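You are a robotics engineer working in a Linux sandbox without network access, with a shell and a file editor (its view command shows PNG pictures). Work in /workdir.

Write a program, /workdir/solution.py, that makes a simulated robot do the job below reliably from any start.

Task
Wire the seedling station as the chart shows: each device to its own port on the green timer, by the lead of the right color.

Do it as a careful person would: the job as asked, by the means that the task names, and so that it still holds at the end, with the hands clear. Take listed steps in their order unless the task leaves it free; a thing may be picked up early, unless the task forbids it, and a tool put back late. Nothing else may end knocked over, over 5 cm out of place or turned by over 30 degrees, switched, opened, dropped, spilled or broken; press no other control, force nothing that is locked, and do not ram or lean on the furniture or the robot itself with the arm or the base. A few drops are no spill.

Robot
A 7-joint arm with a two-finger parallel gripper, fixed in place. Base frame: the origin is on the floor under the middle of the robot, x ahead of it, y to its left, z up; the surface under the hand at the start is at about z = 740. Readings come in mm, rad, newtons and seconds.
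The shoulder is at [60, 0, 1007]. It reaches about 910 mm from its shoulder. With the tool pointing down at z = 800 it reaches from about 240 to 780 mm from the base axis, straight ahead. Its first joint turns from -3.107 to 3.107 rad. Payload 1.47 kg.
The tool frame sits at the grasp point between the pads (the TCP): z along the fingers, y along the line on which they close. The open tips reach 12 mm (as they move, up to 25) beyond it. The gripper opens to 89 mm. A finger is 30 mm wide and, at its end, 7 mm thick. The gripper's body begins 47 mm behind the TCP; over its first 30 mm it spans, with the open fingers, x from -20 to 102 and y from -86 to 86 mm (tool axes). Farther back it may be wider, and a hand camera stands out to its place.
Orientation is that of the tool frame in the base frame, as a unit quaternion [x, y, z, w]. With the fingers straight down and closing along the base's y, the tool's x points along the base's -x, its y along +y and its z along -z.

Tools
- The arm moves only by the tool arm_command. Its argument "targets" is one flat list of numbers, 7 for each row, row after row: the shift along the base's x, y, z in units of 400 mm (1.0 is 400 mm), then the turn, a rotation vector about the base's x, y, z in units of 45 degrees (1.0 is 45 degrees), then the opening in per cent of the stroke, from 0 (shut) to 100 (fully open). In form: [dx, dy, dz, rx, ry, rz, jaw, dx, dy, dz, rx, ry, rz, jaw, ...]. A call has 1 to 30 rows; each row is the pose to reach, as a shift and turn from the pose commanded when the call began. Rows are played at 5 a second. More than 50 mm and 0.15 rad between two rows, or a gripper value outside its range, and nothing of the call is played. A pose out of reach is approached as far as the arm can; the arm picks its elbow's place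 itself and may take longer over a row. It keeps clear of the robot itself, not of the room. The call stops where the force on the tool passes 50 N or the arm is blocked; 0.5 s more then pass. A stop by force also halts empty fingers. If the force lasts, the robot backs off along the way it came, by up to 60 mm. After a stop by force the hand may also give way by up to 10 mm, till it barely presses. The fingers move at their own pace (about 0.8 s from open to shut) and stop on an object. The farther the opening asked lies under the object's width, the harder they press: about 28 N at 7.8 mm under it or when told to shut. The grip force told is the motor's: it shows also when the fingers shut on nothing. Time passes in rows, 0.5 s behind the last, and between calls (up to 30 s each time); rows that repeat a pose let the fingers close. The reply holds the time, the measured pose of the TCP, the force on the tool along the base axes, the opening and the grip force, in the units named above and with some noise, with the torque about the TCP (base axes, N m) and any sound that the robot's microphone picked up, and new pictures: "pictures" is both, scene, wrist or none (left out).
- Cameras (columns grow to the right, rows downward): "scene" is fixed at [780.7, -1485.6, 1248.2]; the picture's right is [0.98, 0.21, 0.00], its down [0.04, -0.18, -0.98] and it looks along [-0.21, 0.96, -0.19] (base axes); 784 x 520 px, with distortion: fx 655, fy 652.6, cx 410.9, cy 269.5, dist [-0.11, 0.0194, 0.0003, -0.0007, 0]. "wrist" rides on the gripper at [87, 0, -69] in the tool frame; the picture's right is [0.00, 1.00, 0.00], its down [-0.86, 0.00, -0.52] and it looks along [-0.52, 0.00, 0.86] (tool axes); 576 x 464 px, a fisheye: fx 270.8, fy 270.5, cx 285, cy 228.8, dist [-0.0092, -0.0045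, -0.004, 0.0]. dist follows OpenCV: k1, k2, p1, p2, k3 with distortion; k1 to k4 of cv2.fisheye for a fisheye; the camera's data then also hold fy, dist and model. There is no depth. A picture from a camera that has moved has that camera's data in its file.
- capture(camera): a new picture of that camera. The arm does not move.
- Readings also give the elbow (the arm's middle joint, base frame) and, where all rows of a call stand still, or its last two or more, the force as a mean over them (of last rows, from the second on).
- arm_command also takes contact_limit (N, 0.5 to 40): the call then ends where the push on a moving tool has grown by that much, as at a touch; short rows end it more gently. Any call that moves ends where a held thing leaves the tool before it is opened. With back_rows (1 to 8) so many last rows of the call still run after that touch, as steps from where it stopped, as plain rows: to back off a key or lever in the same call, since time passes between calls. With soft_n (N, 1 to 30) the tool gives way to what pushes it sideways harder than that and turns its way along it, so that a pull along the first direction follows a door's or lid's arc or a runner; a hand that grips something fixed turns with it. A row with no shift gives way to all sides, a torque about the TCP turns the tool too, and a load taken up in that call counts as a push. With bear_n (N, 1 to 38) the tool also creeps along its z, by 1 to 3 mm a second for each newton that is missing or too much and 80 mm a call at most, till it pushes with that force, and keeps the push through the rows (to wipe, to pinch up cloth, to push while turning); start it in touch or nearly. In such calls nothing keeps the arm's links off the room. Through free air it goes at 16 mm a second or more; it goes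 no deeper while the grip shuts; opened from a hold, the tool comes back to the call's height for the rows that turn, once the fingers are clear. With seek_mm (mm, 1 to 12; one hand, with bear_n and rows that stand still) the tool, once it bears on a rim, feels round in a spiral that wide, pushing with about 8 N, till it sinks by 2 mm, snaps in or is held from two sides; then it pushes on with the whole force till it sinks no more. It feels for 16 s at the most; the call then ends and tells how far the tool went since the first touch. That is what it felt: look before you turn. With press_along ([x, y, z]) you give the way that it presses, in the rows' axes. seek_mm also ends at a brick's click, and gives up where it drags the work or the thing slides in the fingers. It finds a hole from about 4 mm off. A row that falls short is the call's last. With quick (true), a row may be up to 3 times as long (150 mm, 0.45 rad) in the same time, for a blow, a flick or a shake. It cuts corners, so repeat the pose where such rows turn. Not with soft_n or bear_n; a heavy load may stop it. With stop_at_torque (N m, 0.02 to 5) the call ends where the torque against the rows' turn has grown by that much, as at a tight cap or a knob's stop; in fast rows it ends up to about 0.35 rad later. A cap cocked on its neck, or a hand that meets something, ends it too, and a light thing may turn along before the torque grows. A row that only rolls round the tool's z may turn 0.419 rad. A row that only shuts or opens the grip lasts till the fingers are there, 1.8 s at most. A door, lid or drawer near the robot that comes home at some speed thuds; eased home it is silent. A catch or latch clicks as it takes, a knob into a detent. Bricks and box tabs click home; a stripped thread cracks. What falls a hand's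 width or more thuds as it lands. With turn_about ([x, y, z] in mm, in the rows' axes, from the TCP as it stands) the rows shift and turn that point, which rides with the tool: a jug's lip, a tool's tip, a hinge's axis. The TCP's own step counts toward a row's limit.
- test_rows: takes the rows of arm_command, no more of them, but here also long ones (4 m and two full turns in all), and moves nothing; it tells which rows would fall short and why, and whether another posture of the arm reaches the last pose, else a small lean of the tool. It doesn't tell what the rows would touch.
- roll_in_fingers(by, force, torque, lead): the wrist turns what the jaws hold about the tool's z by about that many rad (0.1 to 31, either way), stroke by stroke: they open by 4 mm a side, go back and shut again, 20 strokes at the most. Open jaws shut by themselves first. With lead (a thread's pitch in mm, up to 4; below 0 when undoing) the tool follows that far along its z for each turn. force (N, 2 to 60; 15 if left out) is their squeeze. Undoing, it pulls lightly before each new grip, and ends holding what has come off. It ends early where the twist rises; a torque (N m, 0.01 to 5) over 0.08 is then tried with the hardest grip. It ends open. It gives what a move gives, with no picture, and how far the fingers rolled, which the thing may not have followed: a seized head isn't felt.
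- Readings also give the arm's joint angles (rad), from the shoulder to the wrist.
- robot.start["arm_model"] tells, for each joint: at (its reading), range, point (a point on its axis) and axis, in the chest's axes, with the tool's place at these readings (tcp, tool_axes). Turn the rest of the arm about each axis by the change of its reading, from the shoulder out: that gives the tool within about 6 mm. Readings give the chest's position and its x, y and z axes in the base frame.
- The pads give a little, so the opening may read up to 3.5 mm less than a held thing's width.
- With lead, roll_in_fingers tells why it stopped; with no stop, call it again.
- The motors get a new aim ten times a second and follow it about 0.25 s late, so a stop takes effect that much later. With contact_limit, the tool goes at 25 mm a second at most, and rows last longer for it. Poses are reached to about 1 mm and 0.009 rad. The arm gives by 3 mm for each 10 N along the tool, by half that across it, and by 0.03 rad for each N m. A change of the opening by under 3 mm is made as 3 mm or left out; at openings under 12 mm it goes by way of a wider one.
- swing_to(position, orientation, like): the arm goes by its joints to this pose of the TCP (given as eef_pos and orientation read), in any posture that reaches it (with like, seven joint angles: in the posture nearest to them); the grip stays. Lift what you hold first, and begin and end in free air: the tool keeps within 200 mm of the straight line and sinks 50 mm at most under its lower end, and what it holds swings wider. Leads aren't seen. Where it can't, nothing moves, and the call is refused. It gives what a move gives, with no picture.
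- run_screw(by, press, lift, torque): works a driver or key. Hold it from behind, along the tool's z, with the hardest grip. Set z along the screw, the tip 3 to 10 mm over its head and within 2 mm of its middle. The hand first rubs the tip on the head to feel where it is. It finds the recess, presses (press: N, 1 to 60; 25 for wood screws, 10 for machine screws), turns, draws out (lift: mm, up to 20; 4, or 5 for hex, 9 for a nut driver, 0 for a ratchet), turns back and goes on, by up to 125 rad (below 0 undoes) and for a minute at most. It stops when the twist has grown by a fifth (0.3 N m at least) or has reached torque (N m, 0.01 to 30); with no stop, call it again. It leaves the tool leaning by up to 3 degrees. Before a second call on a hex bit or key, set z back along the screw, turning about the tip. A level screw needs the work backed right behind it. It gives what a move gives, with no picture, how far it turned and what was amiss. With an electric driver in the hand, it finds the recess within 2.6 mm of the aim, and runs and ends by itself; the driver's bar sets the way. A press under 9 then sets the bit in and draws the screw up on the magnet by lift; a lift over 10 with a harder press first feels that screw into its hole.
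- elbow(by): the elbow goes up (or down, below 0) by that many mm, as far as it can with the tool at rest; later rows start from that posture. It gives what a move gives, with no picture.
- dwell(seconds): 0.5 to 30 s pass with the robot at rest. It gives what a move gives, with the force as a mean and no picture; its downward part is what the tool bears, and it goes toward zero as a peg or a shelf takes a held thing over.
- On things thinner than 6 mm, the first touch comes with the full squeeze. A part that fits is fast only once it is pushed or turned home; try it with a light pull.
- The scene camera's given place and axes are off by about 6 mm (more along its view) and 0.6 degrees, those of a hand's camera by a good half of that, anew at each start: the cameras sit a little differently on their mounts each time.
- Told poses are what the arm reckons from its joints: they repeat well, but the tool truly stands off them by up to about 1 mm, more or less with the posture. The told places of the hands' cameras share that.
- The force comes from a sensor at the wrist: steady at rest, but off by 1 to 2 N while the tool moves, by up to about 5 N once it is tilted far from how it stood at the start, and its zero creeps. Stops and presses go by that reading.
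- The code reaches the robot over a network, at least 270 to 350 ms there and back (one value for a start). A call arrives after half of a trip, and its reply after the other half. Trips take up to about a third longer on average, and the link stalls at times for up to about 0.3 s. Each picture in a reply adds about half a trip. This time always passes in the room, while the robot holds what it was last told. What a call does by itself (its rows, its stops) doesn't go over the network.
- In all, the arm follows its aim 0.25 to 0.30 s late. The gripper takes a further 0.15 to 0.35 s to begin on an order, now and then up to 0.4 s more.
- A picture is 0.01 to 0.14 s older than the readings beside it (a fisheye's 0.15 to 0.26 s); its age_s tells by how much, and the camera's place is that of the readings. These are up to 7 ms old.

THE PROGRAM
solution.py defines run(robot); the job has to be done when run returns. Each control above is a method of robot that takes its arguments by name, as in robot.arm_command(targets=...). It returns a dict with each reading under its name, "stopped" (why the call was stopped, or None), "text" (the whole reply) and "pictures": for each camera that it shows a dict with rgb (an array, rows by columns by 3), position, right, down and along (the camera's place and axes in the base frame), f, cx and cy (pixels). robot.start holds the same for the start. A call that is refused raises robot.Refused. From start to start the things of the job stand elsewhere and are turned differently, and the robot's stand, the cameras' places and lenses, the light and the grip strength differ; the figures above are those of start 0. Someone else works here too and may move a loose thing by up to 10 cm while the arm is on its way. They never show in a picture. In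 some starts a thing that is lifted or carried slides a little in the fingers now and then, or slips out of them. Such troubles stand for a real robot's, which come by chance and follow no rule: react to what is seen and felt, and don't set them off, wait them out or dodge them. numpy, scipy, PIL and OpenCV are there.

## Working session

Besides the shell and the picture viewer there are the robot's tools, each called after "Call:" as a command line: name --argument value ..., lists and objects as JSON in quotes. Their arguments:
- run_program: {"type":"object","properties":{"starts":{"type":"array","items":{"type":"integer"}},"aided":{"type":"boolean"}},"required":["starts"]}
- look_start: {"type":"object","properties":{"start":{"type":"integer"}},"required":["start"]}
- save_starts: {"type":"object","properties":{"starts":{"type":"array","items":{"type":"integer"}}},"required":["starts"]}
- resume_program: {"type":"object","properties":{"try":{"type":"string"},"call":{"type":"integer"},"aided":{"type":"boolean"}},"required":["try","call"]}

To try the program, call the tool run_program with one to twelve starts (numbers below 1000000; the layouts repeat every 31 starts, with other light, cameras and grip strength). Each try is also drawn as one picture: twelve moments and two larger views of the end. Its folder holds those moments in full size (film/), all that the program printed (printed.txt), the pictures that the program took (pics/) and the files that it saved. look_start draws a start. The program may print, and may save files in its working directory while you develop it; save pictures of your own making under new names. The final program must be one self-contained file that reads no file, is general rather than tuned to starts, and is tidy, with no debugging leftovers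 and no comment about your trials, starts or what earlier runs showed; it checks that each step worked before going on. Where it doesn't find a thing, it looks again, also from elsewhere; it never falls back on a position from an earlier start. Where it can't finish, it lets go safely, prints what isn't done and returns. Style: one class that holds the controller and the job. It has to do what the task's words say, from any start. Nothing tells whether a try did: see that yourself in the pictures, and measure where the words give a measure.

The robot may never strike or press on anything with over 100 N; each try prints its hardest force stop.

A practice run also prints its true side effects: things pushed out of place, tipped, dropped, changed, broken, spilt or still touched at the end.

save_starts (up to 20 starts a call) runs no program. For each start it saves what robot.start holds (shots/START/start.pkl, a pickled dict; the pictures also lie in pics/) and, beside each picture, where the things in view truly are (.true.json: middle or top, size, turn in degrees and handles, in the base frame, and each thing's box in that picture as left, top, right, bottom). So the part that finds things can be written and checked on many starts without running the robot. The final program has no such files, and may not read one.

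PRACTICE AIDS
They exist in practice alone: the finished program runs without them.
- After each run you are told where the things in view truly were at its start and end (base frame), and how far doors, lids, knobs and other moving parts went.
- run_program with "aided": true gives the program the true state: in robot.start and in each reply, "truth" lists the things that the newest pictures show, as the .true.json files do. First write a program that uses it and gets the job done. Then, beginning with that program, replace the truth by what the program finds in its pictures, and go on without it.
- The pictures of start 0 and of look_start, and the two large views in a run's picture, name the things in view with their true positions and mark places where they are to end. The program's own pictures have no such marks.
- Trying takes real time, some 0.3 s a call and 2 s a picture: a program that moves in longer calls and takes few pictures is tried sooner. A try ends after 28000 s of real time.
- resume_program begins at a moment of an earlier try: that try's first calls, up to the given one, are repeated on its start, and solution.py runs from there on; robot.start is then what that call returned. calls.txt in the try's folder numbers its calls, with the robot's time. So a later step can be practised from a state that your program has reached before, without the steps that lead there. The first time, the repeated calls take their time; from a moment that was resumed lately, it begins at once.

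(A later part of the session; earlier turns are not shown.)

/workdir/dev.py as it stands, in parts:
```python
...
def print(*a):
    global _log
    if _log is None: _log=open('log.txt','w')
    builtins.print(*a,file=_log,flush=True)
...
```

Call:
run_program --starts '[200,201,202,203,204,205,206,207,208,209,210,211]'

```text
start 200: the program ran to its end; ended at 841 s after 326 calls; force stops 0; side effects: none; picture: runs/026_start200/film.png
truly, at the start (base frame, mm): red lead middle [654.0, 35.0, 742.0]; red plug middle [765.0, 148.0, 748.0], turned -71.0 degrees; red plug middle [781.0, 102.0, 748.0], turned -71.0 degrees; yellow lead middle [220.0, 536.0, 743.0]; yellow plug middle [283.0, 632.0, 748.0], turned -45.0 degrees; yellow plug middle [317.0, 598.0, 748.0], turned -45.0 degrees; blue lead middle [746.0, -100.0, 743.0]; blue plug middle [797.0, 3.0, 748.0], turned -39.0 degrees; blue plug middle [834.0, -28.0, 748.0], turned -39.0 degrees; white lead middle [103.0, 491.0, 742.0]; white plug middle [175.0, 627.0, 748.0], turned -37.0 degrees; white plug middle [214.0, 598.0, 748.0], turned -37.0 degrees
truly, at the end (base frame, mm): red lead middle [325.0, 269.0, 757.0]; red plug middle [510.0, 230.0, 780.0], turned -45.0 degrees; red plug middle [287.0, 453.0, 779.0], turned -45.0 degrees; yellow lead middle [325.0, 288.0, 759.0]; yellow plug middle [436.0, 304.0, 780.0], turned -46.0 degrees; yellow plug middle [344.0, 396.0, 780.0], turned -44.0 degrees; blue lead middle [453.0, 154.0, 760.0]; blue plug middle [565.0, 174.0, 780.0], turned -46.0 degrees; blue plug middle [473.0, 267.0, 780.0], turned -45.0 degrees; white lead middle [438.0, 156.0, 760.0]; white plug middle [623.0, 118.0, 780.0], turned -45.0 degrees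; white plug middle [400.0, 340.0, 779.0], turned -45.0 degrees

start 201: the program ran to its end; ended at 881 s after 341 calls; force stops 0; side effects: none; picture: runs/026_start201/film.png
truly, at the start (base frame, mm): red lead middle [621.0, -63.0, 742.0]; red plug middle [700.0, 69.0, 748.0], turned -40.0 degrees; red plug middle [737.0, 38.0, 748.0], turned -40.0 degrees; yellow lead middle [247.0, 575.0, 743.0]; yellow plug middle [330.0, 654.0, 748.0], turned -59.0 degrees; yellow plug middle [355.0, 613.0, 748.0], turned -59.0 degrees; blue lead middle [803.0, -61.0, 743.0]; blue plug middle [846.0, 45.0, 748.0], turned -34.0 degrees; blue plug middle [886.0, 18.0, 748.0], turned -34.0 degrees; white lead middle [59.0, 558.0, 742.0]; white plug middle [179.0, 654.0, 748.0], turned -60.0 degrees; white plug middle [203.0, 613.0, 748.0], turned -60.0 degrees
truly, at the end (base frame, mm): red lead middle [325.0, 265.0, 757.0]; red plug middle [510.0, 230.0, 780.0], turned -45.0 degrees; red plug middle [288.0, 453.0, 780.0], turned -45.0 degrees; yellow lead middle [324.0, 284.0, 758.0]; yellow plug middle [437.0, 304.0, 780.0], turned -45.0 degrees; yellow plug middle [344.0, 396.0, 780.0], turned -45.0 degrees; blue lead middle [454.0, 154.0, 760.0]; blue plug middle [566.0, 175.0, 780.0], turned -45.0 degrees; blue plug middle [473.0, 266.0, 780.0], turned -45.0 degrees; white lead middle [437.0, 156.0, 760.0]; white plug middle [623.0, 118.0, 780.0], turned -45.0 degrees; white plug middle [400.0, 340.0, 780.0], turned -45.0 degrees

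start 202: the program ran to its end; ended at 1190 s after 421 calls; force stops 0; side effects: none; picture: runs/026_start202/film.png
truly, at the start (base frame, mm): red lead middle [611.0, 234.0, 820.0]; red plug middle [687.0, 269.0, 748.0], turned -72.0 degrees; red plug middle [702.0, 224.0, 748.0], turned -72.0 degrees; yellow lead middle [164.0, 568.0, 743.0]; yellow plug middle [207.0, 671.0, 748.0], turned -28.0 degrees; yellow plug middle [249.0, 648.0, 748.0], turned -28.0 degrees; blue lead middle [726.0, 178.0, 743.0]; blue plug middle [834.0, 214.0, 748.0], turned -84.0 degrees; blue plug middle [839.0, 166.0, 748.0], turned -84.0 degrees; white lead middle [60.0, 697.0, 742.0]; white plug middle [174.0, 800.0, 748.0], turned -57.0 degrees; white plug middle [200.0, 760.0, 748.0], turned -57.0 degrees
truly, at the end (base frame, mm): red lead middle [285.0, 347.0, 764.0]; red plug middle [217.0, 523.0, 780.0], turned -44.0 degrees; red plug middle [439.0, 301.0, 780.0], turned -45.0 degrees; yellow lead middle [301.0, 395.0, 757.0]; yellow plug middle [273.0, 467.0, 780.0], turned -44.0 degrees; yellow plug middle [366.0, 375.0, 780.0], turned -45.0 degrees; blue lead middle [381.0, 225.0, 758.0]; blue plug middle [494.0, 245.0, 780.0], turned -46.0 degrees; blue plug middle [402.0, 338.0, 779.0], turned -45.0 degrees; white lead middle [350.0, 236.0, 759.0]; white plug middle [552.0, 189.0, 780.0], turned -45.0 degrees; white plug middle [329.0, 411.0, 780.0], turned -45.0 degrees

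start 203: the program ran to its end; ended at 905 s after 336 calls; force stops 0; side effects: none; picture: runs/026_start203/film.png
truly, at the start (base frame, mm): red lead middle [423.0, -445.0, 742.0]; red plug middle [573.0, -403.0, 748.0], turned -93.0 degrees; red plug middle [571.0, -451.0, 748.0], turned -93.0 degrees; yellow lead middle [475.0, 181.0, 744.0]; yellow plug middle [576.0, 223.0, 748.0], turned -71.0 degrees; yellow plug middle [592.0, 177.0, 748.0], turned -71.0 degrees; blue lead middle [323.0, -530.0, 743.0]; blue plug middle [431.0, -568.0, 748.0], turned -121.0 degrees; blue plug middle [406.0, -609.0, 748.0], turned -121.0 degrees; white lead middle [343.0, 277.0, 742.0]; white plug middle [472.0, 359.0, 748.0], turned -67.0 degrees; white plug middle [492.0, 315.0, 748.0], turned -67.0 degrees
truly, at the end (base frame, mm): red lead middle [324.0, -43.0, 755.0]; red plug middle [424.0, -198.0, 780.0], turned -90.0 degrees; red plug middle [424.0, 117.0, 780.0], turned -90.0 degrees; yellow lead middle [386.0, -9.0, 757.0]; yellow plug middle [423.0, 36.0, 779.0], turned -88.0 degrees; yellow plug middle [423.0, -94.0, 779.0], turned -90.0 degrees; blue lead middle [330.0, -214.0, 759.0]; blue plug middle [424.0, -277.0, 780.0], turned -91.0 degrees; blue plug middle [422.0, -146.0, 779.0], turned -90.0 degrees; white lead middle [321.0, -200.0, 760.0]; white plug middle [423.0, -357.0, 780.0], turned -90.0 degrees; white plug middle [424.0, -42.0, 780.0], turned -90.0 degrees

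start 204: the program ran to its end; ended at 1087 s after 388 calls; force stops 0; side effects: none; picture: runs/026_start204/film.png
truly, at the start (base frame, mm): red lead middle [592.0, 102.0, 743.0]; red plug middle [670.0, 238.0, 748.0], turned -49.0 degrees; red plug middle [702.0, 202.0, 748.0], turned -49.0 degrees; yellow lead middle [50.0, 565.0, 743.0]; yellow plug middle [150.0, 621.0, 748.0], turned -73.0 degrees; yellow plug middle [164.0, 575.0, 748.0], turned -73.0 degrees; blue lead middle [637.0, 41.0, 743.0]; blue plug middle [716.0, 125.0, 748.0], turned -56.0 degrees; blue plug middle [743.0, 85.0, 748.0], turned -56.0 degrees; white lead middle [-2.0, 739.0, 742.0]; white plug middle [142.0, 793.0, 748.0], turned -78.0 degrees; white plug middle [151.0, 746.0, 748.0], turned -78.0 degrees
truly, at the end (base frame, mm): red lead middle [269.0, 351.0, 762.0]; red plug middle [439.0, 301.0, 780.0], turned 135.0 degrees; red plug middle [217.0, 524.0, 780.0], turned 135.0 degrees; yellow lead middle [253.0, 355.0, 758.0]; yellow plug middle [365.0, 374.0, 780.0], turned -45.0 degrees; yellow plug middle [273.0, 467.0, 780.0], turned -45.0 degrees; blue lead middle [383.0, 224.0, 758.0]; blue plug middle [494.0, 245.0, 780.0], turned -46.0 degrees; blue plug middle [402.0, 337.0, 780.0], turned -45.0 degrees; white lead middle [350.0, 248.0, 758.0]; white plug middle [551.0, 188.0, 780.0], turned -45.0 degrees; white plug middle [329.0, 412.0, 780.0], turned -45.0 degrees

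start 205: the program ran to its end; ended at 1016 s after 386 calls; force stops 0; side effects: none; picture: runs/026_start205/film.png
truly, at the start (base frame, mm): red lead middle [769.0, 167.0, 744.0]; red plug middle [817.0, 313.0, 748.0], turned -58.0 degrees; red plug middle [842.0, 272.0, 748.0], turned -58.0 degrees; yellow lead middle [193.0, 554.0, 744.0]; yellow plug middle [296.0, 598.0, 748.0], turned -79.0 degrees; yellow plug middle [307.0, 556.0, 748.0], turned -83.0 degrees; blue lead middle [763.0, 40.0, 743.0]; blue plug middle [857.0, 105.0, 748.0], turned -68.0 degrees; blue plug middle [875.0, 61.0, 748.0], turned -68.0 degrees; white lead middle [177.0, 627.0, 742.0]; white plug middle [294.0, 727.0, 748.0], turned -58.0 degrees; white plug middle [318.0, 685.0, 748.0], turned -61.0 degrees
truly, at the end (base frame, mm): red lead middle [424.0, 348.0, 765.0]; red plug middle [358.0, 524.0, 780.0], turned -45.0 degrees; red plug middle [581.0, 301.0, 780.0], turned -45.0 degrees; yellow lead middle [396.0, 354.0, 757.0]; yellow plug middle [507.0, 374.0, 779.0], turned -46.0 degrees; yellow plug middle [415.0, 467.0, 779.0], turned -45.0 degrees; blue lead middle [523.0, 225.0, 759.0]; blue plug middle [636.0, 245.0, 779.0], turned -46.0 degrees; blue plug middle [544.0, 337.0, 780.0], turned -45.0 degrees; white lead middle [497.0, 234.0, 759.0]; white plug middle [693.0, 189.0, 780.0], turned -45.0 degrees; white plug middle [471.0, 411.0, 780.0], turned -45.0 degrees

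start 206: the program ran to its end; ended at 1044 s after 383 calls; force stops 0; side effects: none; picture: runs/026_start206/film.png
truly, at the start (base frame, mm): red lead middle [436.0, -395.0, 742.0]; red plug middle [571.0, -319.0, 748.0], turned -76.0 degrees; red plug middle [582.0, -366.0, 748.0], turned -76.0 degrees; yellow lead middle [484.0, 298.0, 744.0]; yellow plug middle [599.0, 277.0, 748.0], turned -119.0 degrees; yellow plug middle [575.0, 235.0, 748.0], turned -120.0 degrees; blue lead middle [381.0, -486.0, 743.0]; blue plug middle [495.0, -491.0, 748.0], turned -105.0 degrees; blue plug middle [483.0, -538.0, 748.0], turned -105.0 degrees; white lead middle [331.0, 334.0, 742.0]; white plug middle [474.0, 389.0, 748.0], turned -78.0 degrees; white plug middle [484.0, 342.0, 748.0], turned -78.0 degrees
truly, at the end (base frame, mm): red lead middle [324.0, 2.0, 760.0]; red plug middle [424.0, -148.0, 780.0], turned -90.0 degrees; red plug middle [424.0, 167.0, 780.0], turned -90.0 degrees; yellow lead middle [331.0, 25.0, 760.0]; yellow plug middle [422.0, -44.0, 780.0], turned -91.0 degrees; yellow plug middle [424.0, 87.0, 780.0], turned -90.0 degrees; blue lead middle [329.0, -161.0, 760.0]; blue plug middle [424.0, -227.0, 780.0], turned -90.0 degrees; blue plug middle [424.0, -96.0, 780.0], turned -90.0 degrees; white lead middle [320.0, -150.0, 760.0]; white plug middle [423.0, -307.0, 780.0], turned -90.0 degrees; white plug middle [423.0, 8.0, 780.0], turned -89.0 degrees

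start 207: the program ran to its end; ended at 827 s after 306 calls; force stops 0; side effects: none; picture: runs/026_start207/film.png
truly, at the start (base frame, mm): red lead middle [612.0, 118.0, 742.0]; red plug middle [711.0, 237.0, 748.0], turned -49.0 degrees; red plug middle [742.0, 200.0, 748.0], turned -49.0 degrees; yellow lead middle [116.0, 563.0, 743.0]; yellow plug middle [160.0, 669.0, 748.0], turned -35.0 degrees; yellow plug middle [200.0, 641.0, 748.0], turned -35.0 degrees; blue lead middle [813.0, 138.0, 743.0]; blue plug middle [826.0, 251.0, 748.0], turned -19.0 degrees; blue plug middle [872.0, 236.0, 748.0], turned -19.0 degrees; white lead middle [90.0, 651.0, 742.0]; white plug middle [145.0, 786.0, 748.0], turned -18.0 degrees; white plug middle [191.0, 771.0, 748.0], turned -18.0 degrees
truly, at the end (base frame, mm): red lead middle [289.0, 355.0, 765.0]; red plug middle [217.0, 524.0, 780.0], turned -44.0 degrees; red plug middle [440.0, 301.0, 780.0], turned -45.0 degrees; yellow lead middle [280.0, 351.0, 763.0]; yellow plug middle [274.0, 467.0, 780.0], turned -44.0 degrees; yellow plug middle [366.0, 375.0, 780.0], turned -45.0 degrees; blue lead middle [382.0, 225.0, 760.0]; blue plug middle [495.0, 245.0, 780.0], turned -46.0 degrees; blue plug middle [403.0, 338.0, 780.0], turned -45.0 degrees; white lead middle [356.0, 230.0, 758.0]; white plug middle [552.0, 188.0, 780.0], turned -45.0 degrees; white plug middle [329.0, 410.0, 780.0], turned -44.0 degrees

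start 208: the program ran to its end; ended at 1237 s after 444 calls; force stops 0; side effects: none; picture: runs/026_start208/film.png
truly, at the start (base frame, mm): red lead middle [460.0, -238.0, 743.0]; red plug middle [573.0, -143.0, 748.0], turned -100.0 degrees; red plug middle [565.0, -190.0, 748.0], turned -100.0 degrees; yellow lead middle [463.0, 379.0, 744.0]; yellow plug middle [559.0, 426.0, 748.0], turned -64.0 degrees; yellow plug middle [580.0, 383.0, 748.0], turned -64.0 degrees; blue lead middle [353.0, -336.0, 743.0]; blue plug middle [466.0, -318.0, 748.0], turned -93.0 degrees; blue plug middle [464.0, -366.0, 748.0], turned -93.0 degrees; white lead middle [511.0, 589.0, 742.0]; white plug middle [653.0, 530.0, 748.0], turned -122.0 degrees; white plug middle [628.0, 489.0, 748.0], turned -122.0 degrees; wiring chart middle [768.0, -110.0, 873.0], turned -107.0 degrees
truly, at the end (base frame, mm): red lead middle [342.0, 143.0, 759.0]; red plug middle [424.0, 2.0, 780.0], turned -90.0 degrees; red plug middle [424.0, 317.0, 780.0], turned -90.0 degrees; yellow lead middle [407.0, 189.0, 769.0]; yellow plug middle [424.0, 237.0, 780.0], turned -89.0 degrees; yellow plug middle [423.0, 106.0, 780.0], turned -90.0 degrees; blue lead middle [329.0, -11.0, 759.0]; blue plug middle [423.0, -77.0, 780.0], turned -91.0 degrees; blue plug middle [424.0, 54.0, 780.0], turned -89.0 degrees; white lead middle [320.0, 1.0, 759.0]; white plug middle [423.0, -157.0, 780.0], turned -90.0 degrees; white plug middle [424.0, 158.0, 780.0], turned -90.0 degrees

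start 209: the program ran to its end; ended at 896 s after 349 calls; force stops 0; side effects: none; picture: runs/026_start209/film.png
truly, at the start (base frame, mm): red lead middle [550.0, 162.0, 743.0]; red plug middle [580.0, 309.0, 748.0], turned -44.0 degrees; red plug middle [615.0, 276.0, 748.0], turned -44.0 degrees; yellow lead middle [85.0, 623.0, 743.0]; yellow plug middle [169.0, 701.0, 748.0], turned -59.0 degrees; yellow plug middle [193.0, 660.0, 748.0], turned -59.0 degrees; blue lead middle [630.0, 92.0, 743.0]; blue plug middle [734.0, 139.0, 748.0], turned -78.0 degrees; blue plug middle [744.0, 92.0, 748.0], turned -78.0 degrees; white lead middle [15.0, 670.0, 742.0]; white plug middle [119.0, 784.0, 748.0], turned -51.0 degrees; white plug middle [149.0, 746.0, 748.0], turned -51.0 degrees
truly, at the end (base frame, mm): red lead middle [185.0, 349.0, 764.0]; red plug middle [146.0, 523.0, 779.0], turned 137.0 degrees; red plug middle [369.0, 301.0, 780.0], turned -45.0 degrees; yellow lead middle [182.0, 355.0, 759.0]; yellow plug middle [295.0, 375.0, 780.0], turned -45.0 degrees; yellow plug middle [202.0, 467.0, 780.0], turned -44.0 degrees; blue lead middle [310.0, 226.0, 761.0]; blue plug middle [425.0, 245.0, 780.0], turned -45.0 degrees; blue plug middle [332.0, 338.0, 780.0], turned -45.0 degrees; white lead middle [295.0, 228.0, 761.0]; white plug middle [481.0, 189.0, 780.0], turned -45.0 degrees; white plug middle [259.0, 411.0, 780.0], turned -45.0 degrees

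start 210: the program ran to its end; ended at 892 s after 337 calls; force stops 0; side effects: none; picture: runs/026_start210/film.png
truly, at the start (base frame, mm): red lead middle [457.0, -238.0, 742.0]; red plug middle [611.0, -241.0, 748.0], turned -100.0 degrees; red plug middle [603.0, -288.0, 748.0], turned -100.0 degrees; yellow lead middle [496.0, 395.0, 742.0]; yellow plug middle [600.0, 420.0, 748.0], turned -75.0 degrees; yellow plug middle [612.0, 374.0, 748.0], turned -75.0 degrees; blue lead middle [563.0, -357.0, 743.0]; blue plug middle [678.0, -351.0, 748.0], turned -100.0 degrees; blue plug middle [670.0, -399.0, 748.0], turned -100.0 degrees; white lead middle [470.0, 586.0, 742.0]; white plug middle [611.0, 525.0, 748.0], turned -122.0 degrees; white plug middle [586.0, 485.0, 748.0], turned -122.0 degrees; wiring chart middle [816.0, -86.0, 873.0], turned -107.0 degrees
truly, at the end (base frame, mm): red lead middle [400.0, 150.0, 764.0]; red plug middle [474.0, 317.0, 780.0], turned -90.0 degrees; red plug middle [474.0, 2.0, 780.0], turned -90.0 degrees; yellow lead middle [396.0, 160.0, 763.0]; yellow plug middle [474.0, 237.0, 780.0], turned -90.0 degrees; yellow plug middle [474.0, 106.0, 780.0], turned -90.0 degrees; blue lead middle [379.0, -10.0, 762.0]; blue plug middle [474.0, -77.0, 780.0], turned -90.0 degrees; blue plug middle [473.0, 54.0, 780.0], turned -90.0 degrees; white lead middle [367.0, 22.0, 760.0]; white plug middle [474.0, -157.0, 780.0], turned -90.0 degrees; white plug middle [472.0, 158.0, 780.0], turned -91.0 degrees

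start 211: the program ran to its end; ended at 900 s after 360 calls; force stops 0; side effects: none; picture: runs/026_start211/film.png
truly, at the start (base frame, mm): red lead middle [583.0, 104.0, 743.0]; red plug middle [628.0, 250.0, 748.0], turned -50.0 degrees; red plug middle [659.0, 213.0, 748.0], turned -50.0 degrees; yellow lead middle [40.0, 445.0, 742.0]; yellow plug middle [95.0, 545.0, 748.0], turned -41.0 degrees; yellow plug middle [132.0, 514.0, 748.0], turned -41.0 degrees; blue lead middle [591.0, -84.0, 742.0]; blue plug middle [638.0, 21.0, 748.0], turned -37.0 degrees; blue plug middle [676.0, -8.0, 748.0], turned -37.0 degrees; white lead middle [43.0, 729.0, 742.0]; white plug middle [183.0, 792.0, 748.0], turned -75.0 degrees; white plug middle [196.0, 746.0, 748.0], turned -75.0 degrees
truly, at the end (base frame, mm): red lead middle [242.0, 310.0, 765.0]; red plug middle [181.0, 488.0, 780.0], turned -44.0 degrees; red plug middle [403.0, 266.0, 780.0], turned -47.0 degrees; yellow lead middle [218.0, 319.0, 760.0]; yellow plug middle [331.0, 339.0, 780.0], turned -45.0 degrees; yellow plug middle [238.0, 432.0, 780.0], turned -45.0 degrees; blue lead middle [346.0, 190.0, 760.0]; blue plug middle [459.0, 210.0, 780.0], turned -46.0 degrees; blue plug middle [367.0, 303.0, 780.0], turned -45.0 degrees; white lead middle [331.0, 192.0, 760.0]; white plug middle [516.0, 153.0, 780.0], turned -46.0 degrees; white plug middle [294.0, 376.0, 780.0], turned -45.0 degrees; wiring chart middle [613.0, 470.0, 873.0], turned -44.0 degrees
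```

```bash
cd /workdir; ls runs/026_start208 runs/026_start208/film; cat runs/026*/printed.txt | head; tail -5 runs/026_start208/calls.txt | cut -c1-200
```

```text
runs/026_start208:
calls.txt
film
film.png
pics
printed.txt
solution.py

runs/026_start208/film:
00_0s.png
01_53s.png
02_95s.png
03_141s.png
04_200s.png
05_293s.png
06_410s.png
07_571s.png
08_787s.png
09_919s.png
10_1083s.png
11_1237s.png
440 1226.7 s elbow
441 1231.4 s arm_command
442 1232.6 s arm_command
443 1235.3 s arm_command
444 1237.1 s arm_command
```

View /workdir/runs/026_start208/film.png

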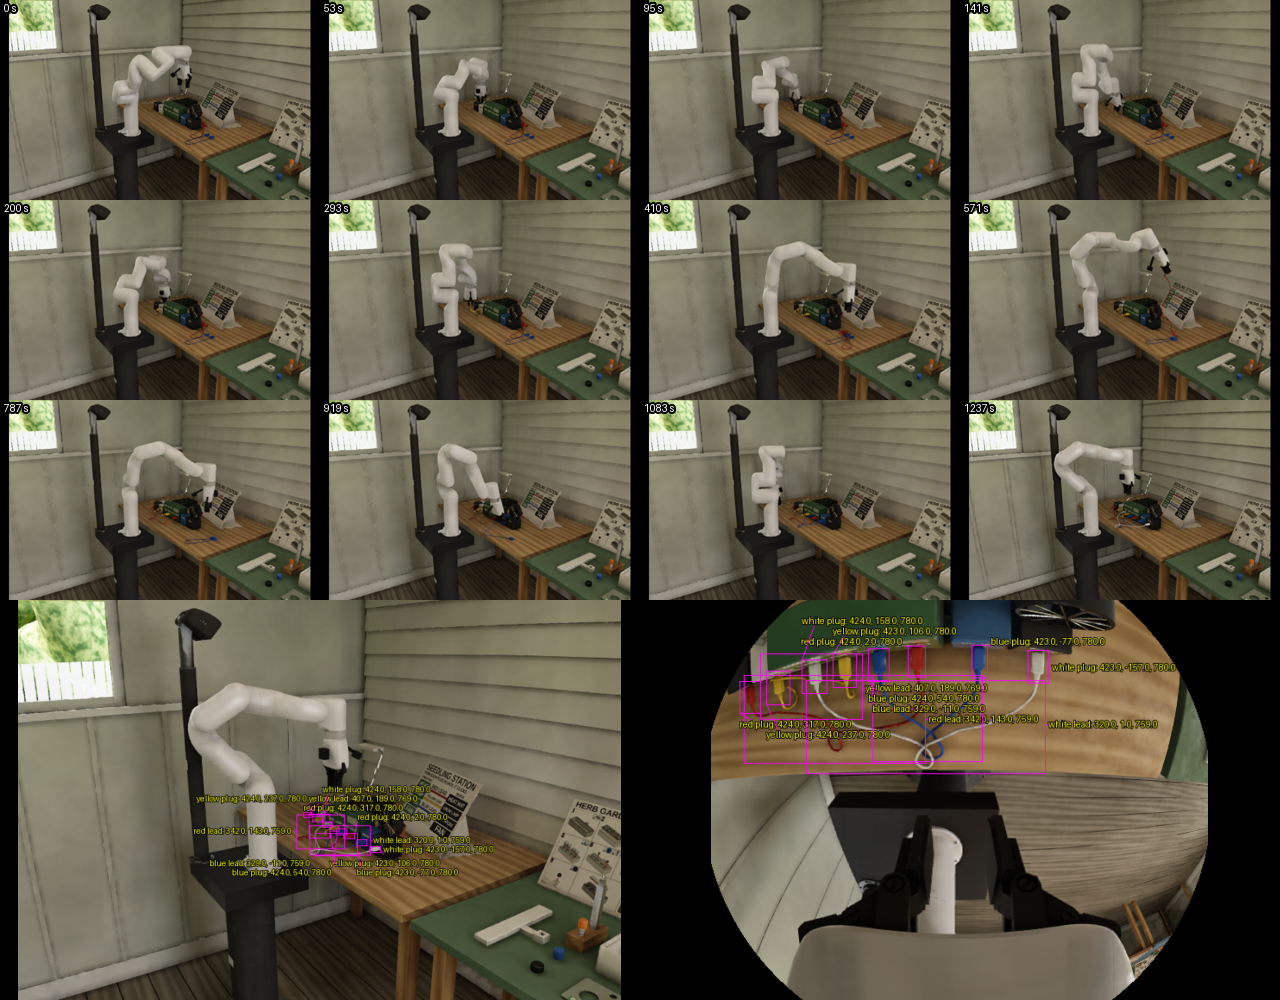

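Call:
run_program --starts '[212,213,214,215,216,217,218,219,220,221,222,223]'

```text
start 212: the program ran to its end; ended at 925 s after 357 calls; force stops 0; side effects: none; picture: runs/027_start212/film.png
truly, at the start (base frame, mm): red lead middle [618.0, 117.0, 742.0]; red plug middle [674.0, 249.0, 748.0], turned -15.0 degrees; red plug middle [721.0, 236.0, 748.0], turned -15.0 degrees; yellow lead middle [149.0, 609.0, 744.0]; yellow plug middle [184.0, 707.0, 748.0], turned -14.0 degrees; yellow plug middle [230.0, 695.0, 748.0], turned -14.0 degrees; blue lead middle [641.0, 17.0, 743.0]; blue plug middle [685.0, 122.0, 748.0], turned -35.0 degrees; blue plug middle [724.0, 95.0, 748.0], turned -35.0 degrees; white lead middle [-134.0, 617.0, 742.0]; white plug middle [-23.0, 724.0, 748.0], turned -55.0 degrees; white plug middle [4.0, 684.0, 748.0], turned -55.0 degrees
truly, at the end (base frame, mm): red lead middle [188.0, 341.0, 755.0]; red plug middle [368.0, 301.0, 780.0], turned -46.0 degrees; red plug middle [146.0, 524.0, 780.0], turned -45.0 degrees; yellow lead middle [222.0, 401.0, 753.0]; yellow plug middle [202.0, 466.0, 780.0], turned -42.0 degrees; yellow plug middle [295.0, 375.0, 780.0], turned -45.0 degrees; blue lead middle [311.0, 225.0, 759.0]; blue plug middle [424.0, 245.0, 780.0], turned -46.0 degrees; blue plug middle [332.0, 338.0, 780.0], turned -45.0 degrees; white lead middle [296.0, 228.0, 760.0]; white plug middle [480.0, 188.0, 780.0], turned -45.0 degrees; white plug middle [258.0, 411.0, 780.0], turned -45.0 degrees

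start 213: the program ran to its end; ended at 926 s after 342 calls; force stops 0; side effects: none; picture: runs/027_start213/film.png
truly, at the start (base frame, mm): red lead middle [639.0, 78.0, 742.0]; red plug middle [758.0, 169.0, 748.0], turned -52.0 degrees; yellow lead middle [222.0, 607.0, 743.0]; yellow plug middle [313.0, 677.0, 748.0], turned -64.0 degrees; yellow plug middle [333.0, 634.0, 748.0], turned -64.0 degrees; blue lead middle [793.0, -42.0, 743.0]; blue plug middle [790.0, 72.0, 748.0], turned -11.0 degrees; blue plug middle [838.0, 63.0, 748.0], turned -11.0 degrees; white lead middle [86.0, 597.0, 742.0]
truly, at the end (base frame, mm): red lead middle [310.0, 312.0, 760.0]; red plug middle [252.0, 488.0, 780.0], turned -44.0 degrees; red plug middle [475.0, 266.0, 780.0], turned -45.0 degrees; yellow lead middle [288.0, 323.0, 758.0]; yellow plug middle [401.0, 339.0, 780.0], turned -45.0 degrees; yellow plug middle [309.0, 432.0, 780.0], turned -45.0 degrees; blue lead middle [416.0, 190.0, 758.0]; blue plug middle [530.0, 210.0, 780.0], turned -46.0 degrees; blue plug middle [438.0, 302.0, 779.0], turned -45.0 degrees; white lead middle [387.0, 206.0, 758.0]; white plug middle [587.0, 153.0, 780.0], turned -45.0 degrees; white plug middle [364.0, 376.0, 780.0], turned -45.0 degrees

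start 214: the program ran to its end; ended at 931 s after 379 calls; force stops 0; side effects: none; picture: runs/027_start214/film.png
truly, at the start (base frame, mm): red lead middle [491.0, -243.0, 742.0]; red plug middle [644.0, -209.0, 748.0], turned -96.0 degrees; red plug middle [640.0, -256.0, 748.0], turned -96.0 degrees; yellow lead middle [415.0, 475.0, 743.0]; yellow plug middle [527.0, 453.0, 748.0], turned -113.0 degrees; yellow plug middle [508.0, 409.0, 748.0], turned -113.0 degrees; blue lead middle [564.0, -389.0, 743.0]; blue plug middle [651.0, -315.0, 748.0], turned -62.0 degrees; blue plug middle [674.0, -357.0, 748.0], turned -62.0 degrees; white lead middle [523.0, 472.0, 747.0]; white plug middle [664.0, 536.0, 748.0], turned -78.0 degrees; white plug middle [674.0, 489.0, 748.0], turned -78.0 degrees
truly, at the end (base frame, mm): red lead middle [375.0, 147.0, 758.0]; red plug middle [474.0, 2.0, 780.0], turned -90.0 degrees; red plug middle [474.0, 316.0, 780.0], turned -88.0 degrees; yellow lead middle [385.0, 164.0, 755.0]; yellow plug middle [473.0, 106.0, 780.0], turned -91.0 degrees; yellow plug middle [473.0, 236.0, 779.0], turned -88.0 degrees; blue lead middle [379.0, -12.0, 758.0]; blue plug middle [474.0, -77.0, 780.0], turned -91.0 degrees; blue plug middle [473.0, 54.0, 780.0], turned -89.0 degrees; white lead middle [386.0, 40.0, 764.0]; white plug middle [474.0, -157.0, 780.0], turned -90.0 degrees; white plug middle [474.0, 158.0, 780.0], turned -90.0 degrees

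start 215: the program ran to its end; ended at 829 s after 323 calls; force stops 0; side effects: none; picture: runs/027_start215/film.png
truly, at the start (base frame, mm): red lead middle [596.0, 196.0, 742.0]; red plug middle [658.0, 340.0, 748.0], turned -41.0 degrees; red plug middle [694.0, 308.0, 748.0], turned -41.0 degrees; yellow lead middle [114.0, 653.0, 743.0]; yellow plug middle [190.0, 739.0, 748.0], turned -54.0 degrees; yellow plug middle [218.0, 700.0, 748.0], turned -54.0 degrees; blue lead middle [688.0, 93.0, 743.0]; blue plug middle [738.0, 196.0, 748.0], turned -38.0 degrees; blue plug middle [776.0, 166.0, 748.0], turned -38.0 degrees; white lead middle [-82.0, 549.0, 741.0]; white plug middle [-19.0, 689.0, 748.0], turned -33.0 degrees; white plug middle [21.0, 662.0, 748.0], turned -33.0 degrees
truly, at the end (base frame, mm): red lead middle [182.0, 335.0, 757.0]; red plug middle [368.0, 301.0, 779.0], turned -46.0 degrees; red plug middle [146.0, 523.0, 780.0], turned -44.0 degrees; yellow lead middle [182.0, 356.0, 758.0]; yellow plug middle [295.0, 375.0, 780.0], turned -45.0 degrees; yellow plug middle [203.0, 467.0, 780.0], turned -44.0 degrees; blue lead middle [310.0, 225.0, 760.0]; blue plug middle [424.0, 245.0, 780.0], turned -46.0 degrees; blue plug middle [332.0, 338.0, 780.0], turned -45.0 degrees; white lead middle [296.0, 227.0, 760.0]; white plug middle [481.0, 189.0, 780.0], turned -45.0 degrees; white plug middle [258.0, 411.0, 780.0], turned -45.0 degrees

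start 216: the program ran to its end; ended at 747 s after 282 calls; force stops 0; side effects: none; picture: runs/027_start216/film.png
truly, at the start (base frame, mm): red lead middle [696.0, 42.0, 742.0]; red plug middle [738.0, 191.0, 748.0], turned -25.0 degrees; red plug middle [782.0, 170.0, 748.0], turned -25.0 degrees; yellow lead middle [249.0, 647.0, 743.0]; yellow plug middle [321.0, 737.0, 748.0], turned -51.0 degrees; yellow plug middle [351.0, 699.0, 748.0], turned -51.0 degrees; blue lead middle [749.0, -56.0, 743.0]; blue plug middle [749.0, 59.0, 748.0], turned -12.0 degrees; blue plug middle [796.0, 48.0, 748.0], turned -12.0 degrees; white lead middle [55.0, 709.0, 742.0]; white plug middle [195.0, 772.0, 748.0], turned -75.0 degrees; white plug middle [208.0, 726.0, 748.0], turned -75.0 degrees
truly, at the end (base frame, mm): red lead middle [348.0, 349.0, 762.0]; red plug middle [288.0, 523.0, 780.0], turned -43.0 degrees; red plug middle [510.0, 301.0, 780.0], turned -45.0 degrees; yellow lead middle [324.0, 355.0, 757.0]; yellow plug middle [437.0, 375.0, 780.0], turned -45.0 degrees; yellow plug middle [344.0, 467.0, 780.0], turned -44.0 degrees; blue lead middle [452.0, 225.0, 760.0]; blue plug middle [565.0, 245.0, 779.0], turned -46.0 degrees; blue plug middle [473.0, 338.0, 780.0], turned -45.0 degrees; white lead middle [422.0, 238.0, 758.0]; white plug middle [622.0, 188.0, 779.0], turned -45.0 degrees; white plug middle [400.0, 411.0, 780.0], turned -45.0 degrees

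start 217: the program ran to its end; ended at 905 s after 316 calls; force stops 0; side effects: none; picture: runs/027_start217/film.png
truly, at the start (base frame, mm): red lead middle [569.0, 125.0, 742.0]; red plug middle [653.0, 254.0, 748.0], turned -42.0 degrees; red plug middle [688.0, 222.0, 748.0], turned -42.0 degrees; yellow lead middle [107.0, 658.0, 744.0]; yellow plug middle [202.0, 716.0, 748.0], turned -66.0 degrees; yellow plug middle [222.0, 673.0, 748.0], turned -73.0 degrees; blue lead middle [724.0, 12.0, 743.0]; blue plug middle [732.0, 127.0, 748.0], turned -16.0 degrees; blue plug middle [778.0, 113.0, 748.0], turned -16.0 degrees; white lead middle [18.0, 657.0, 743.0]; white plug middle [95.0, 792.0, 748.0], turned -39.0 degrees; white plug middle [129.0, 761.0, 748.0], turned -40.0 degrees
truly, at the end (base frame, mm): red lead middle [249.0, 393.0, 762.0]; red plug middle [181.0, 559.0, 780.0], turned -45.0 degrees; red plug middle [403.0, 336.0, 779.0], turned -47.0 degrees; yellow lead middle [240.0, 390.0, 761.0]; yellow plug middle [238.0, 503.0, 780.0], turned -45.0 degrees; yellow plug middle [331.0, 410.0, 780.0], turned -45.0 degrees; blue lead middle [347.0, 260.0, 760.0]; blue plug middle [460.0, 281.0, 780.0], turned -46.0 degrees; blue plug middle [367.0, 373.0, 780.0], turned -45.0 degrees; white lead middle [335.0, 319.0, 774.0]; white plug middle [517.0, 224.0, 780.0], turned 135.0 degrees; white plug middle [294.0, 447.0, 780.0], turned 135.0 degrees

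start 218: the program ran to its end; ended at 782 s after 302 calls; force stops 0; side effects: none; picture: runs/027_start218/film.png
truly, at the start (base frame, mm): red lead middle [673.0, 119.0, 742.0]; red plug middle [773.0, 241.0, 748.0], turned -60.0 degrees; red plug middle [797.0, 200.0, 748.0], turned -60.0 degrees; yellow lead middle [76.0, 541.0, 743.0]; yellow plug middle [177.0, 595.0, 748.0], turned -74.0 degrees; yellow plug middle [190.0, 549.0, 748.0], turned -74.0 degrees; blue lead middle [739.0, -38.0, 743.0]; blue plug middle [795.0, 62.0, 748.0], turned -41.0 degrees; blue plug middle [831.0, 30.0, 748.0], turned -41.0 degrees; white lead middle [146.0, 632.0, 742.0]; white plug middle [291.0, 683.0, 748.0], turned -80.0 degrees; white plug middle [300.0, 635.0, 748.0], turned -80.0 degrees
truly, at the end (base frame, mm): red lead middle [289.0, 305.0, 758.0]; red plug middle [474.0, 266.0, 779.0], turned -46.0 degrees; red plug middle [252.0, 488.0, 780.0], turned -45.0 degrees; yellow lead middle [288.0, 319.0, 759.0]; yellow plug middle [400.0, 339.0, 780.0], turned -46.0 degrees; yellow plug middle [309.0, 432.0, 780.0], turned -45.0 degrees; blue lead middle [419.0, 189.0, 760.0]; blue plug middle [531.0, 210.0, 780.0], turned -45.0 degrees; blue plug middle [438.0, 303.0, 780.0], turned -45.0 degrees; white lead middle [401.0, 192.0, 760.0]; white plug middle [587.0, 154.0, 780.0], turned -45.0 degrees; white plug middle [365.0, 376.0, 780.0], turned -45.0 degrees

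start 219: the program ran to its end; ended at 1000 s after 372 calls; force stops 0; side effects: none; picture: runs/027_start219/film.png
truly, at the start (base frame, mm): red lead middle [459.0, -385.0, 744.0]; red plug middle [579.0, -301.0, 748.0], turned -109.0 degrees; yellow lead middle [439.0, 241.0, 743.0]; yellow plug middle [545.0, 265.0, 748.0], turned -79.0 degrees; yellow plug middle [554.0, 218.0, 748.0], turned -79.0 degrees; blue lead middle [431.0, -487.0, 743.0]; blue plug middle [546.0, -485.0, 748.0], turned -101.0 degrees; blue plug middle [536.0, -532.0, 748.0], turned -101.0 degrees; white lead middle [478.0, 329.0, 742.0]; white plug middle [626.0, 317.0, 748.0], turned -94.0 degrees; white plug middle [623.0, 269.0, 748.0], turned -94.0 degrees
truly, at the end (base frame, mm): red lead middle [357.0, -5.0, 764.0]; red plug middle [423.0, 167.0, 780.0], turned -89.0 degrees; red plug middle [424.0, -148.0, 780.0], turned -90.0 degrees; yellow lead middle [391.0, 14.0, 757.0]; yellow plug middle [424.0, 87.0, 780.0], turned -90.0 degrees; yellow plug middle [424.0, -44.0, 780.0], turned -90.0 degrees; blue lead middle [329.0, -159.0, 760.0]; blue plug middle [423.0, -227.0, 780.0], turned -91.0 degrees; blue plug middle [424.0, -96.0, 780.0], turned -90.0 degrees; white lead middle [339.0, -150.0, 769.0]; white plug middle [422.0, 7.0, 780.0], turned -88.0 degrees; white plug middle [424.0, -307.0, 780.0], turned -90.0 degrees

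start 220: the program ran to its end; ended at 873 s after 341 calls; force stops 0; side effects: none; picture: runs/027_start220/film.png
truly, at the start (base frame, mm): red lead middle [628.0, 85.0, 743.0]; red plug middle [716.0, 216.0, 748.0], turned -73.0 degrees; red plug middle [730.0, 170.0, 748.0], turned -73.0 degrees; yellow lead middle [218.0, 594.0, 743.0]; yellow plug middle [304.0, 669.0, 748.0], turned -61.0 degrees; yellow plug middle [327.0, 627.0, 748.0], turned -61.0 degrees; blue lead middle [698.0, 20.0, 743.0]; blue plug middle [767.0, 112.0, 748.0], turned -49.0 degrees; blue plug middle [798.0, 75.0, 748.0], turned -49.0 degrees; white lead middle [83.0, 522.0, 742.0]; white plug middle [115.0, 672.0, 748.0], turned -21.0 degrees; white plug middle [160.0, 655.0, 748.0], turned -21.0 degrees
truly, at the end (base frame, mm): red lead middle [317.0, 310.0, 764.0]; red plug middle [252.0, 488.0, 780.0], turned -45.0 degrees; red plug middle [475.0, 266.0, 780.0], turned -45.0 degrees; yellow lead middle [287.0, 326.0, 759.0]; yellow plug middle [400.0, 339.0, 780.0], turned -45.0 degrees; yellow plug middle [309.0, 432.0, 780.0], turned -45.0 degrees; blue lead middle [419.0, 190.0, 759.0]; blue plug middle [531.0, 210.0, 780.0], turned -45.0 degrees; blue plug middle [438.0, 302.0, 780.0], turned -45.0 degrees; white lead middle [389.0, 199.0, 758.0]; white plug middle [587.0, 153.0, 780.0], turned -45.0 degrees; white plug middle [364.0, 376.0, 780.0], turned -45.0 degrees

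start 221: the program ran to its end; ended at 1081 s after 401 calls; force stops 0; side effects: none; picture: runs/027_start221/film.png
truly, at the start (base frame, mm): red lead middle [584.0, 148.0, 743.0]; red plug middle [651.0, 288.0, 748.0], turned -34.0 degrees; red plug middle [690.0, 260.0, 748.0], turned -34.0 degrees; yellow lead middle [163.0, 655.0, 748.0]; yellow plug middle [214.0, 751.0, 748.0], turned -31.0 degrees; yellow plug middle [255.0, 726.0, 748.0], turned -31.0 degrees; blue lead middle [581.0, 40.0, 744.0]; blue plug middle [678.0, 98.0, 748.0], turned -68.0 degrees; blue plug middle [695.0, 57.0, 748.0], turned -71.0 degrees; white lead middle [-12.0, 542.0, 740.0]; white plug middle [78.0, 666.0, 748.0], turned -45.0 degrees; white plug middle [112.0, 632.0, 748.0], turned -45.0 degrees
truly, at the end (base frame, mm): red lead middle [225.0, 375.0, 757.0]; red plug middle [181.0, 559.0, 779.0], turned -52.0 degrees; red plug middle [404.0, 337.0, 779.0], turned -91.0 degrees; yellow lead middle [243.0, 388.0, 763.0]; yellow plug middle [238.0, 502.0, 780.0], turned -44.0 degrees; yellow plug middle [331.0, 410.0, 780.0], turned 135.0 degrees; blue lead middle [348.0, 261.0, 758.0]; blue plug middle [459.0, 281.0, 779.0], turned -46.0 degrees; blue plug middle [367.0, 373.0, 780.0], turned -44.0 degrees; white lead middle [327.0, 261.0, 758.0]; white plug middle [516.0, 224.0, 779.0], turned -45.0 degrees; white plug middle [293.0, 446.0, 779.0], turned -45.0 degrees

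start 222: the program ran to its end; ended at 928 s after 354 calls; force stops 0; side effects: none; picture: runs/027_start222/film.png
truly, at the start (base frame, mm): red lead middle [689.0, 133.0, 743.0]; red plug middle [752.0, 272.0, 748.0], turned -33.0 degrees; red plug middle [792.0, 246.0, 748.0], turned -33.0 degrees; yellow lead middle [225.0, 590.0, 743.0]; yellow plug middle [309.0, 664.0, 748.0], turned -56.0 degrees; blue lead middle [697.0, 17.0, 743.0]; blue plug middle [803.0, 61.0, 748.0], turned -80.0 degrees; blue plug middle [811.0, 13.0, 748.0], turned -80.0 degrees; white lead middle [143.0, 712.0, 742.0]; white plug middle [277.0, 788.0, 748.0], turned -69.0 degrees; white plug middle [294.0, 743.0, 748.0], turned -69.0 degrees
truly, at the end (base frame, mm): red lead middle [338.0, 340.0, 762.0]; red plug middle [510.0, 301.0, 780.0], turned -45.0 degrees; red plug middle [288.0, 524.0, 780.0], turned 135.0 degrees; yellow lead middle [324.0, 355.0, 758.0]; yellow plug middle [436.0, 374.0, 780.0], turned -46.0 degrees; yellow plug middle [344.0, 467.0, 780.0], turned -45.0 degrees; blue lead middle [453.0, 225.0, 759.0]; blue plug middle [565.0, 245.0, 780.0], turned -46.0 degrees; blue plug middle [474.0, 338.0, 780.0], turned -45.0 degrees; white lead middle [422.0, 248.0, 759.0]; white plug middle [623.0, 189.0, 780.0], turned -45.0 degrees; white plug middle [400.0, 411.0, 780.0], turned -45.0 degrees

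start 223: the program ran to its end; ended at 782 s after 311 calls; force stops 0; side effects: none; picture: runs/027_start223/film.png
truly, at the start (base frame, mm): red lead middle [570.0, 164.0, 742.0]; red plug middle [649.0, 300.0, 748.0], turned -51.0 degrees; red plug middle [679.0, 263.0, 748.0], turned -51.0 degrees; yellow lead middle [68.0, 628.0, 742.0]; yellow plug middle [163.0, 694.0, 748.0], turned -71.0 degrees; yellow plug middle [179.0, 649.0, 748.0], turned -71.0 degrees; blue lead middle [643.0, -20.0, 743.0]; blue plug middle [656.0, 94.0, 748.0], turned -19.0 degrees; blue plug middle [701.0, 78.0, 748.0], turned -19.0 degrees; white lead middle [-103.0, 641.0, 742.0]; white plug middle [34.0, 711.0, 748.0], turned -72.0 degrees; white plug middle [49.0, 665.0, 748.0], turned -72.0 degrees
truly, at the end (base frame, mm): red lead middle [184.0, 337.0, 754.0]; red plug middle [368.0, 301.0, 780.0], turned -46.0 degrees; red plug middle [145.0, 524.0, 779.0], turned -44.0 degrees; yellow lead middle [212.0, 349.0, 767.0]; yellow plug middle [203.0, 467.0, 780.0], turned -45.0 degrees; yellow plug middle [295.0, 374.0, 780.0], turned -45.0 degrees; blue lead middle [311.0, 225.0, 759.0]; blue plug middle [425.0, 245.0, 780.0], turned -45.0 degrees; blue plug middle [332.0, 338.0, 780.0], turned -45.0 degrees; white lead middle [288.0, 233.0, 760.0]; white plug middle [481.0, 188.0, 779.0], turned -45.0 degrees; white plug middle [257.0, 411.0, 780.0], turned -45.0 degrees
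```

```bash
cd /workdir; cat runs/027*/printed.txt | head; ls runs/027_start221/pics | tail -6; python - <<'E'
import glob, cv2, numpy as np
fs=sorted(glob.glob('runs/027_start221/pics/*wrist*.png'))[-2:]
print(fs)
cv2.imwrite('v/a.jpg',np.hstack([cv2.resize(cv2.imread(f),None,fx=1.3,fy=1.3) for f in fs]))
E
```

```text
419_wrist.json
419_wrist.png
454_wrist.json
454_wrist.png
455_wrist.json
455_wrist.png
['runs/027_start221/pics/454_wrist.png', 'runs/027_start221/pics/455_wrist.png']
```

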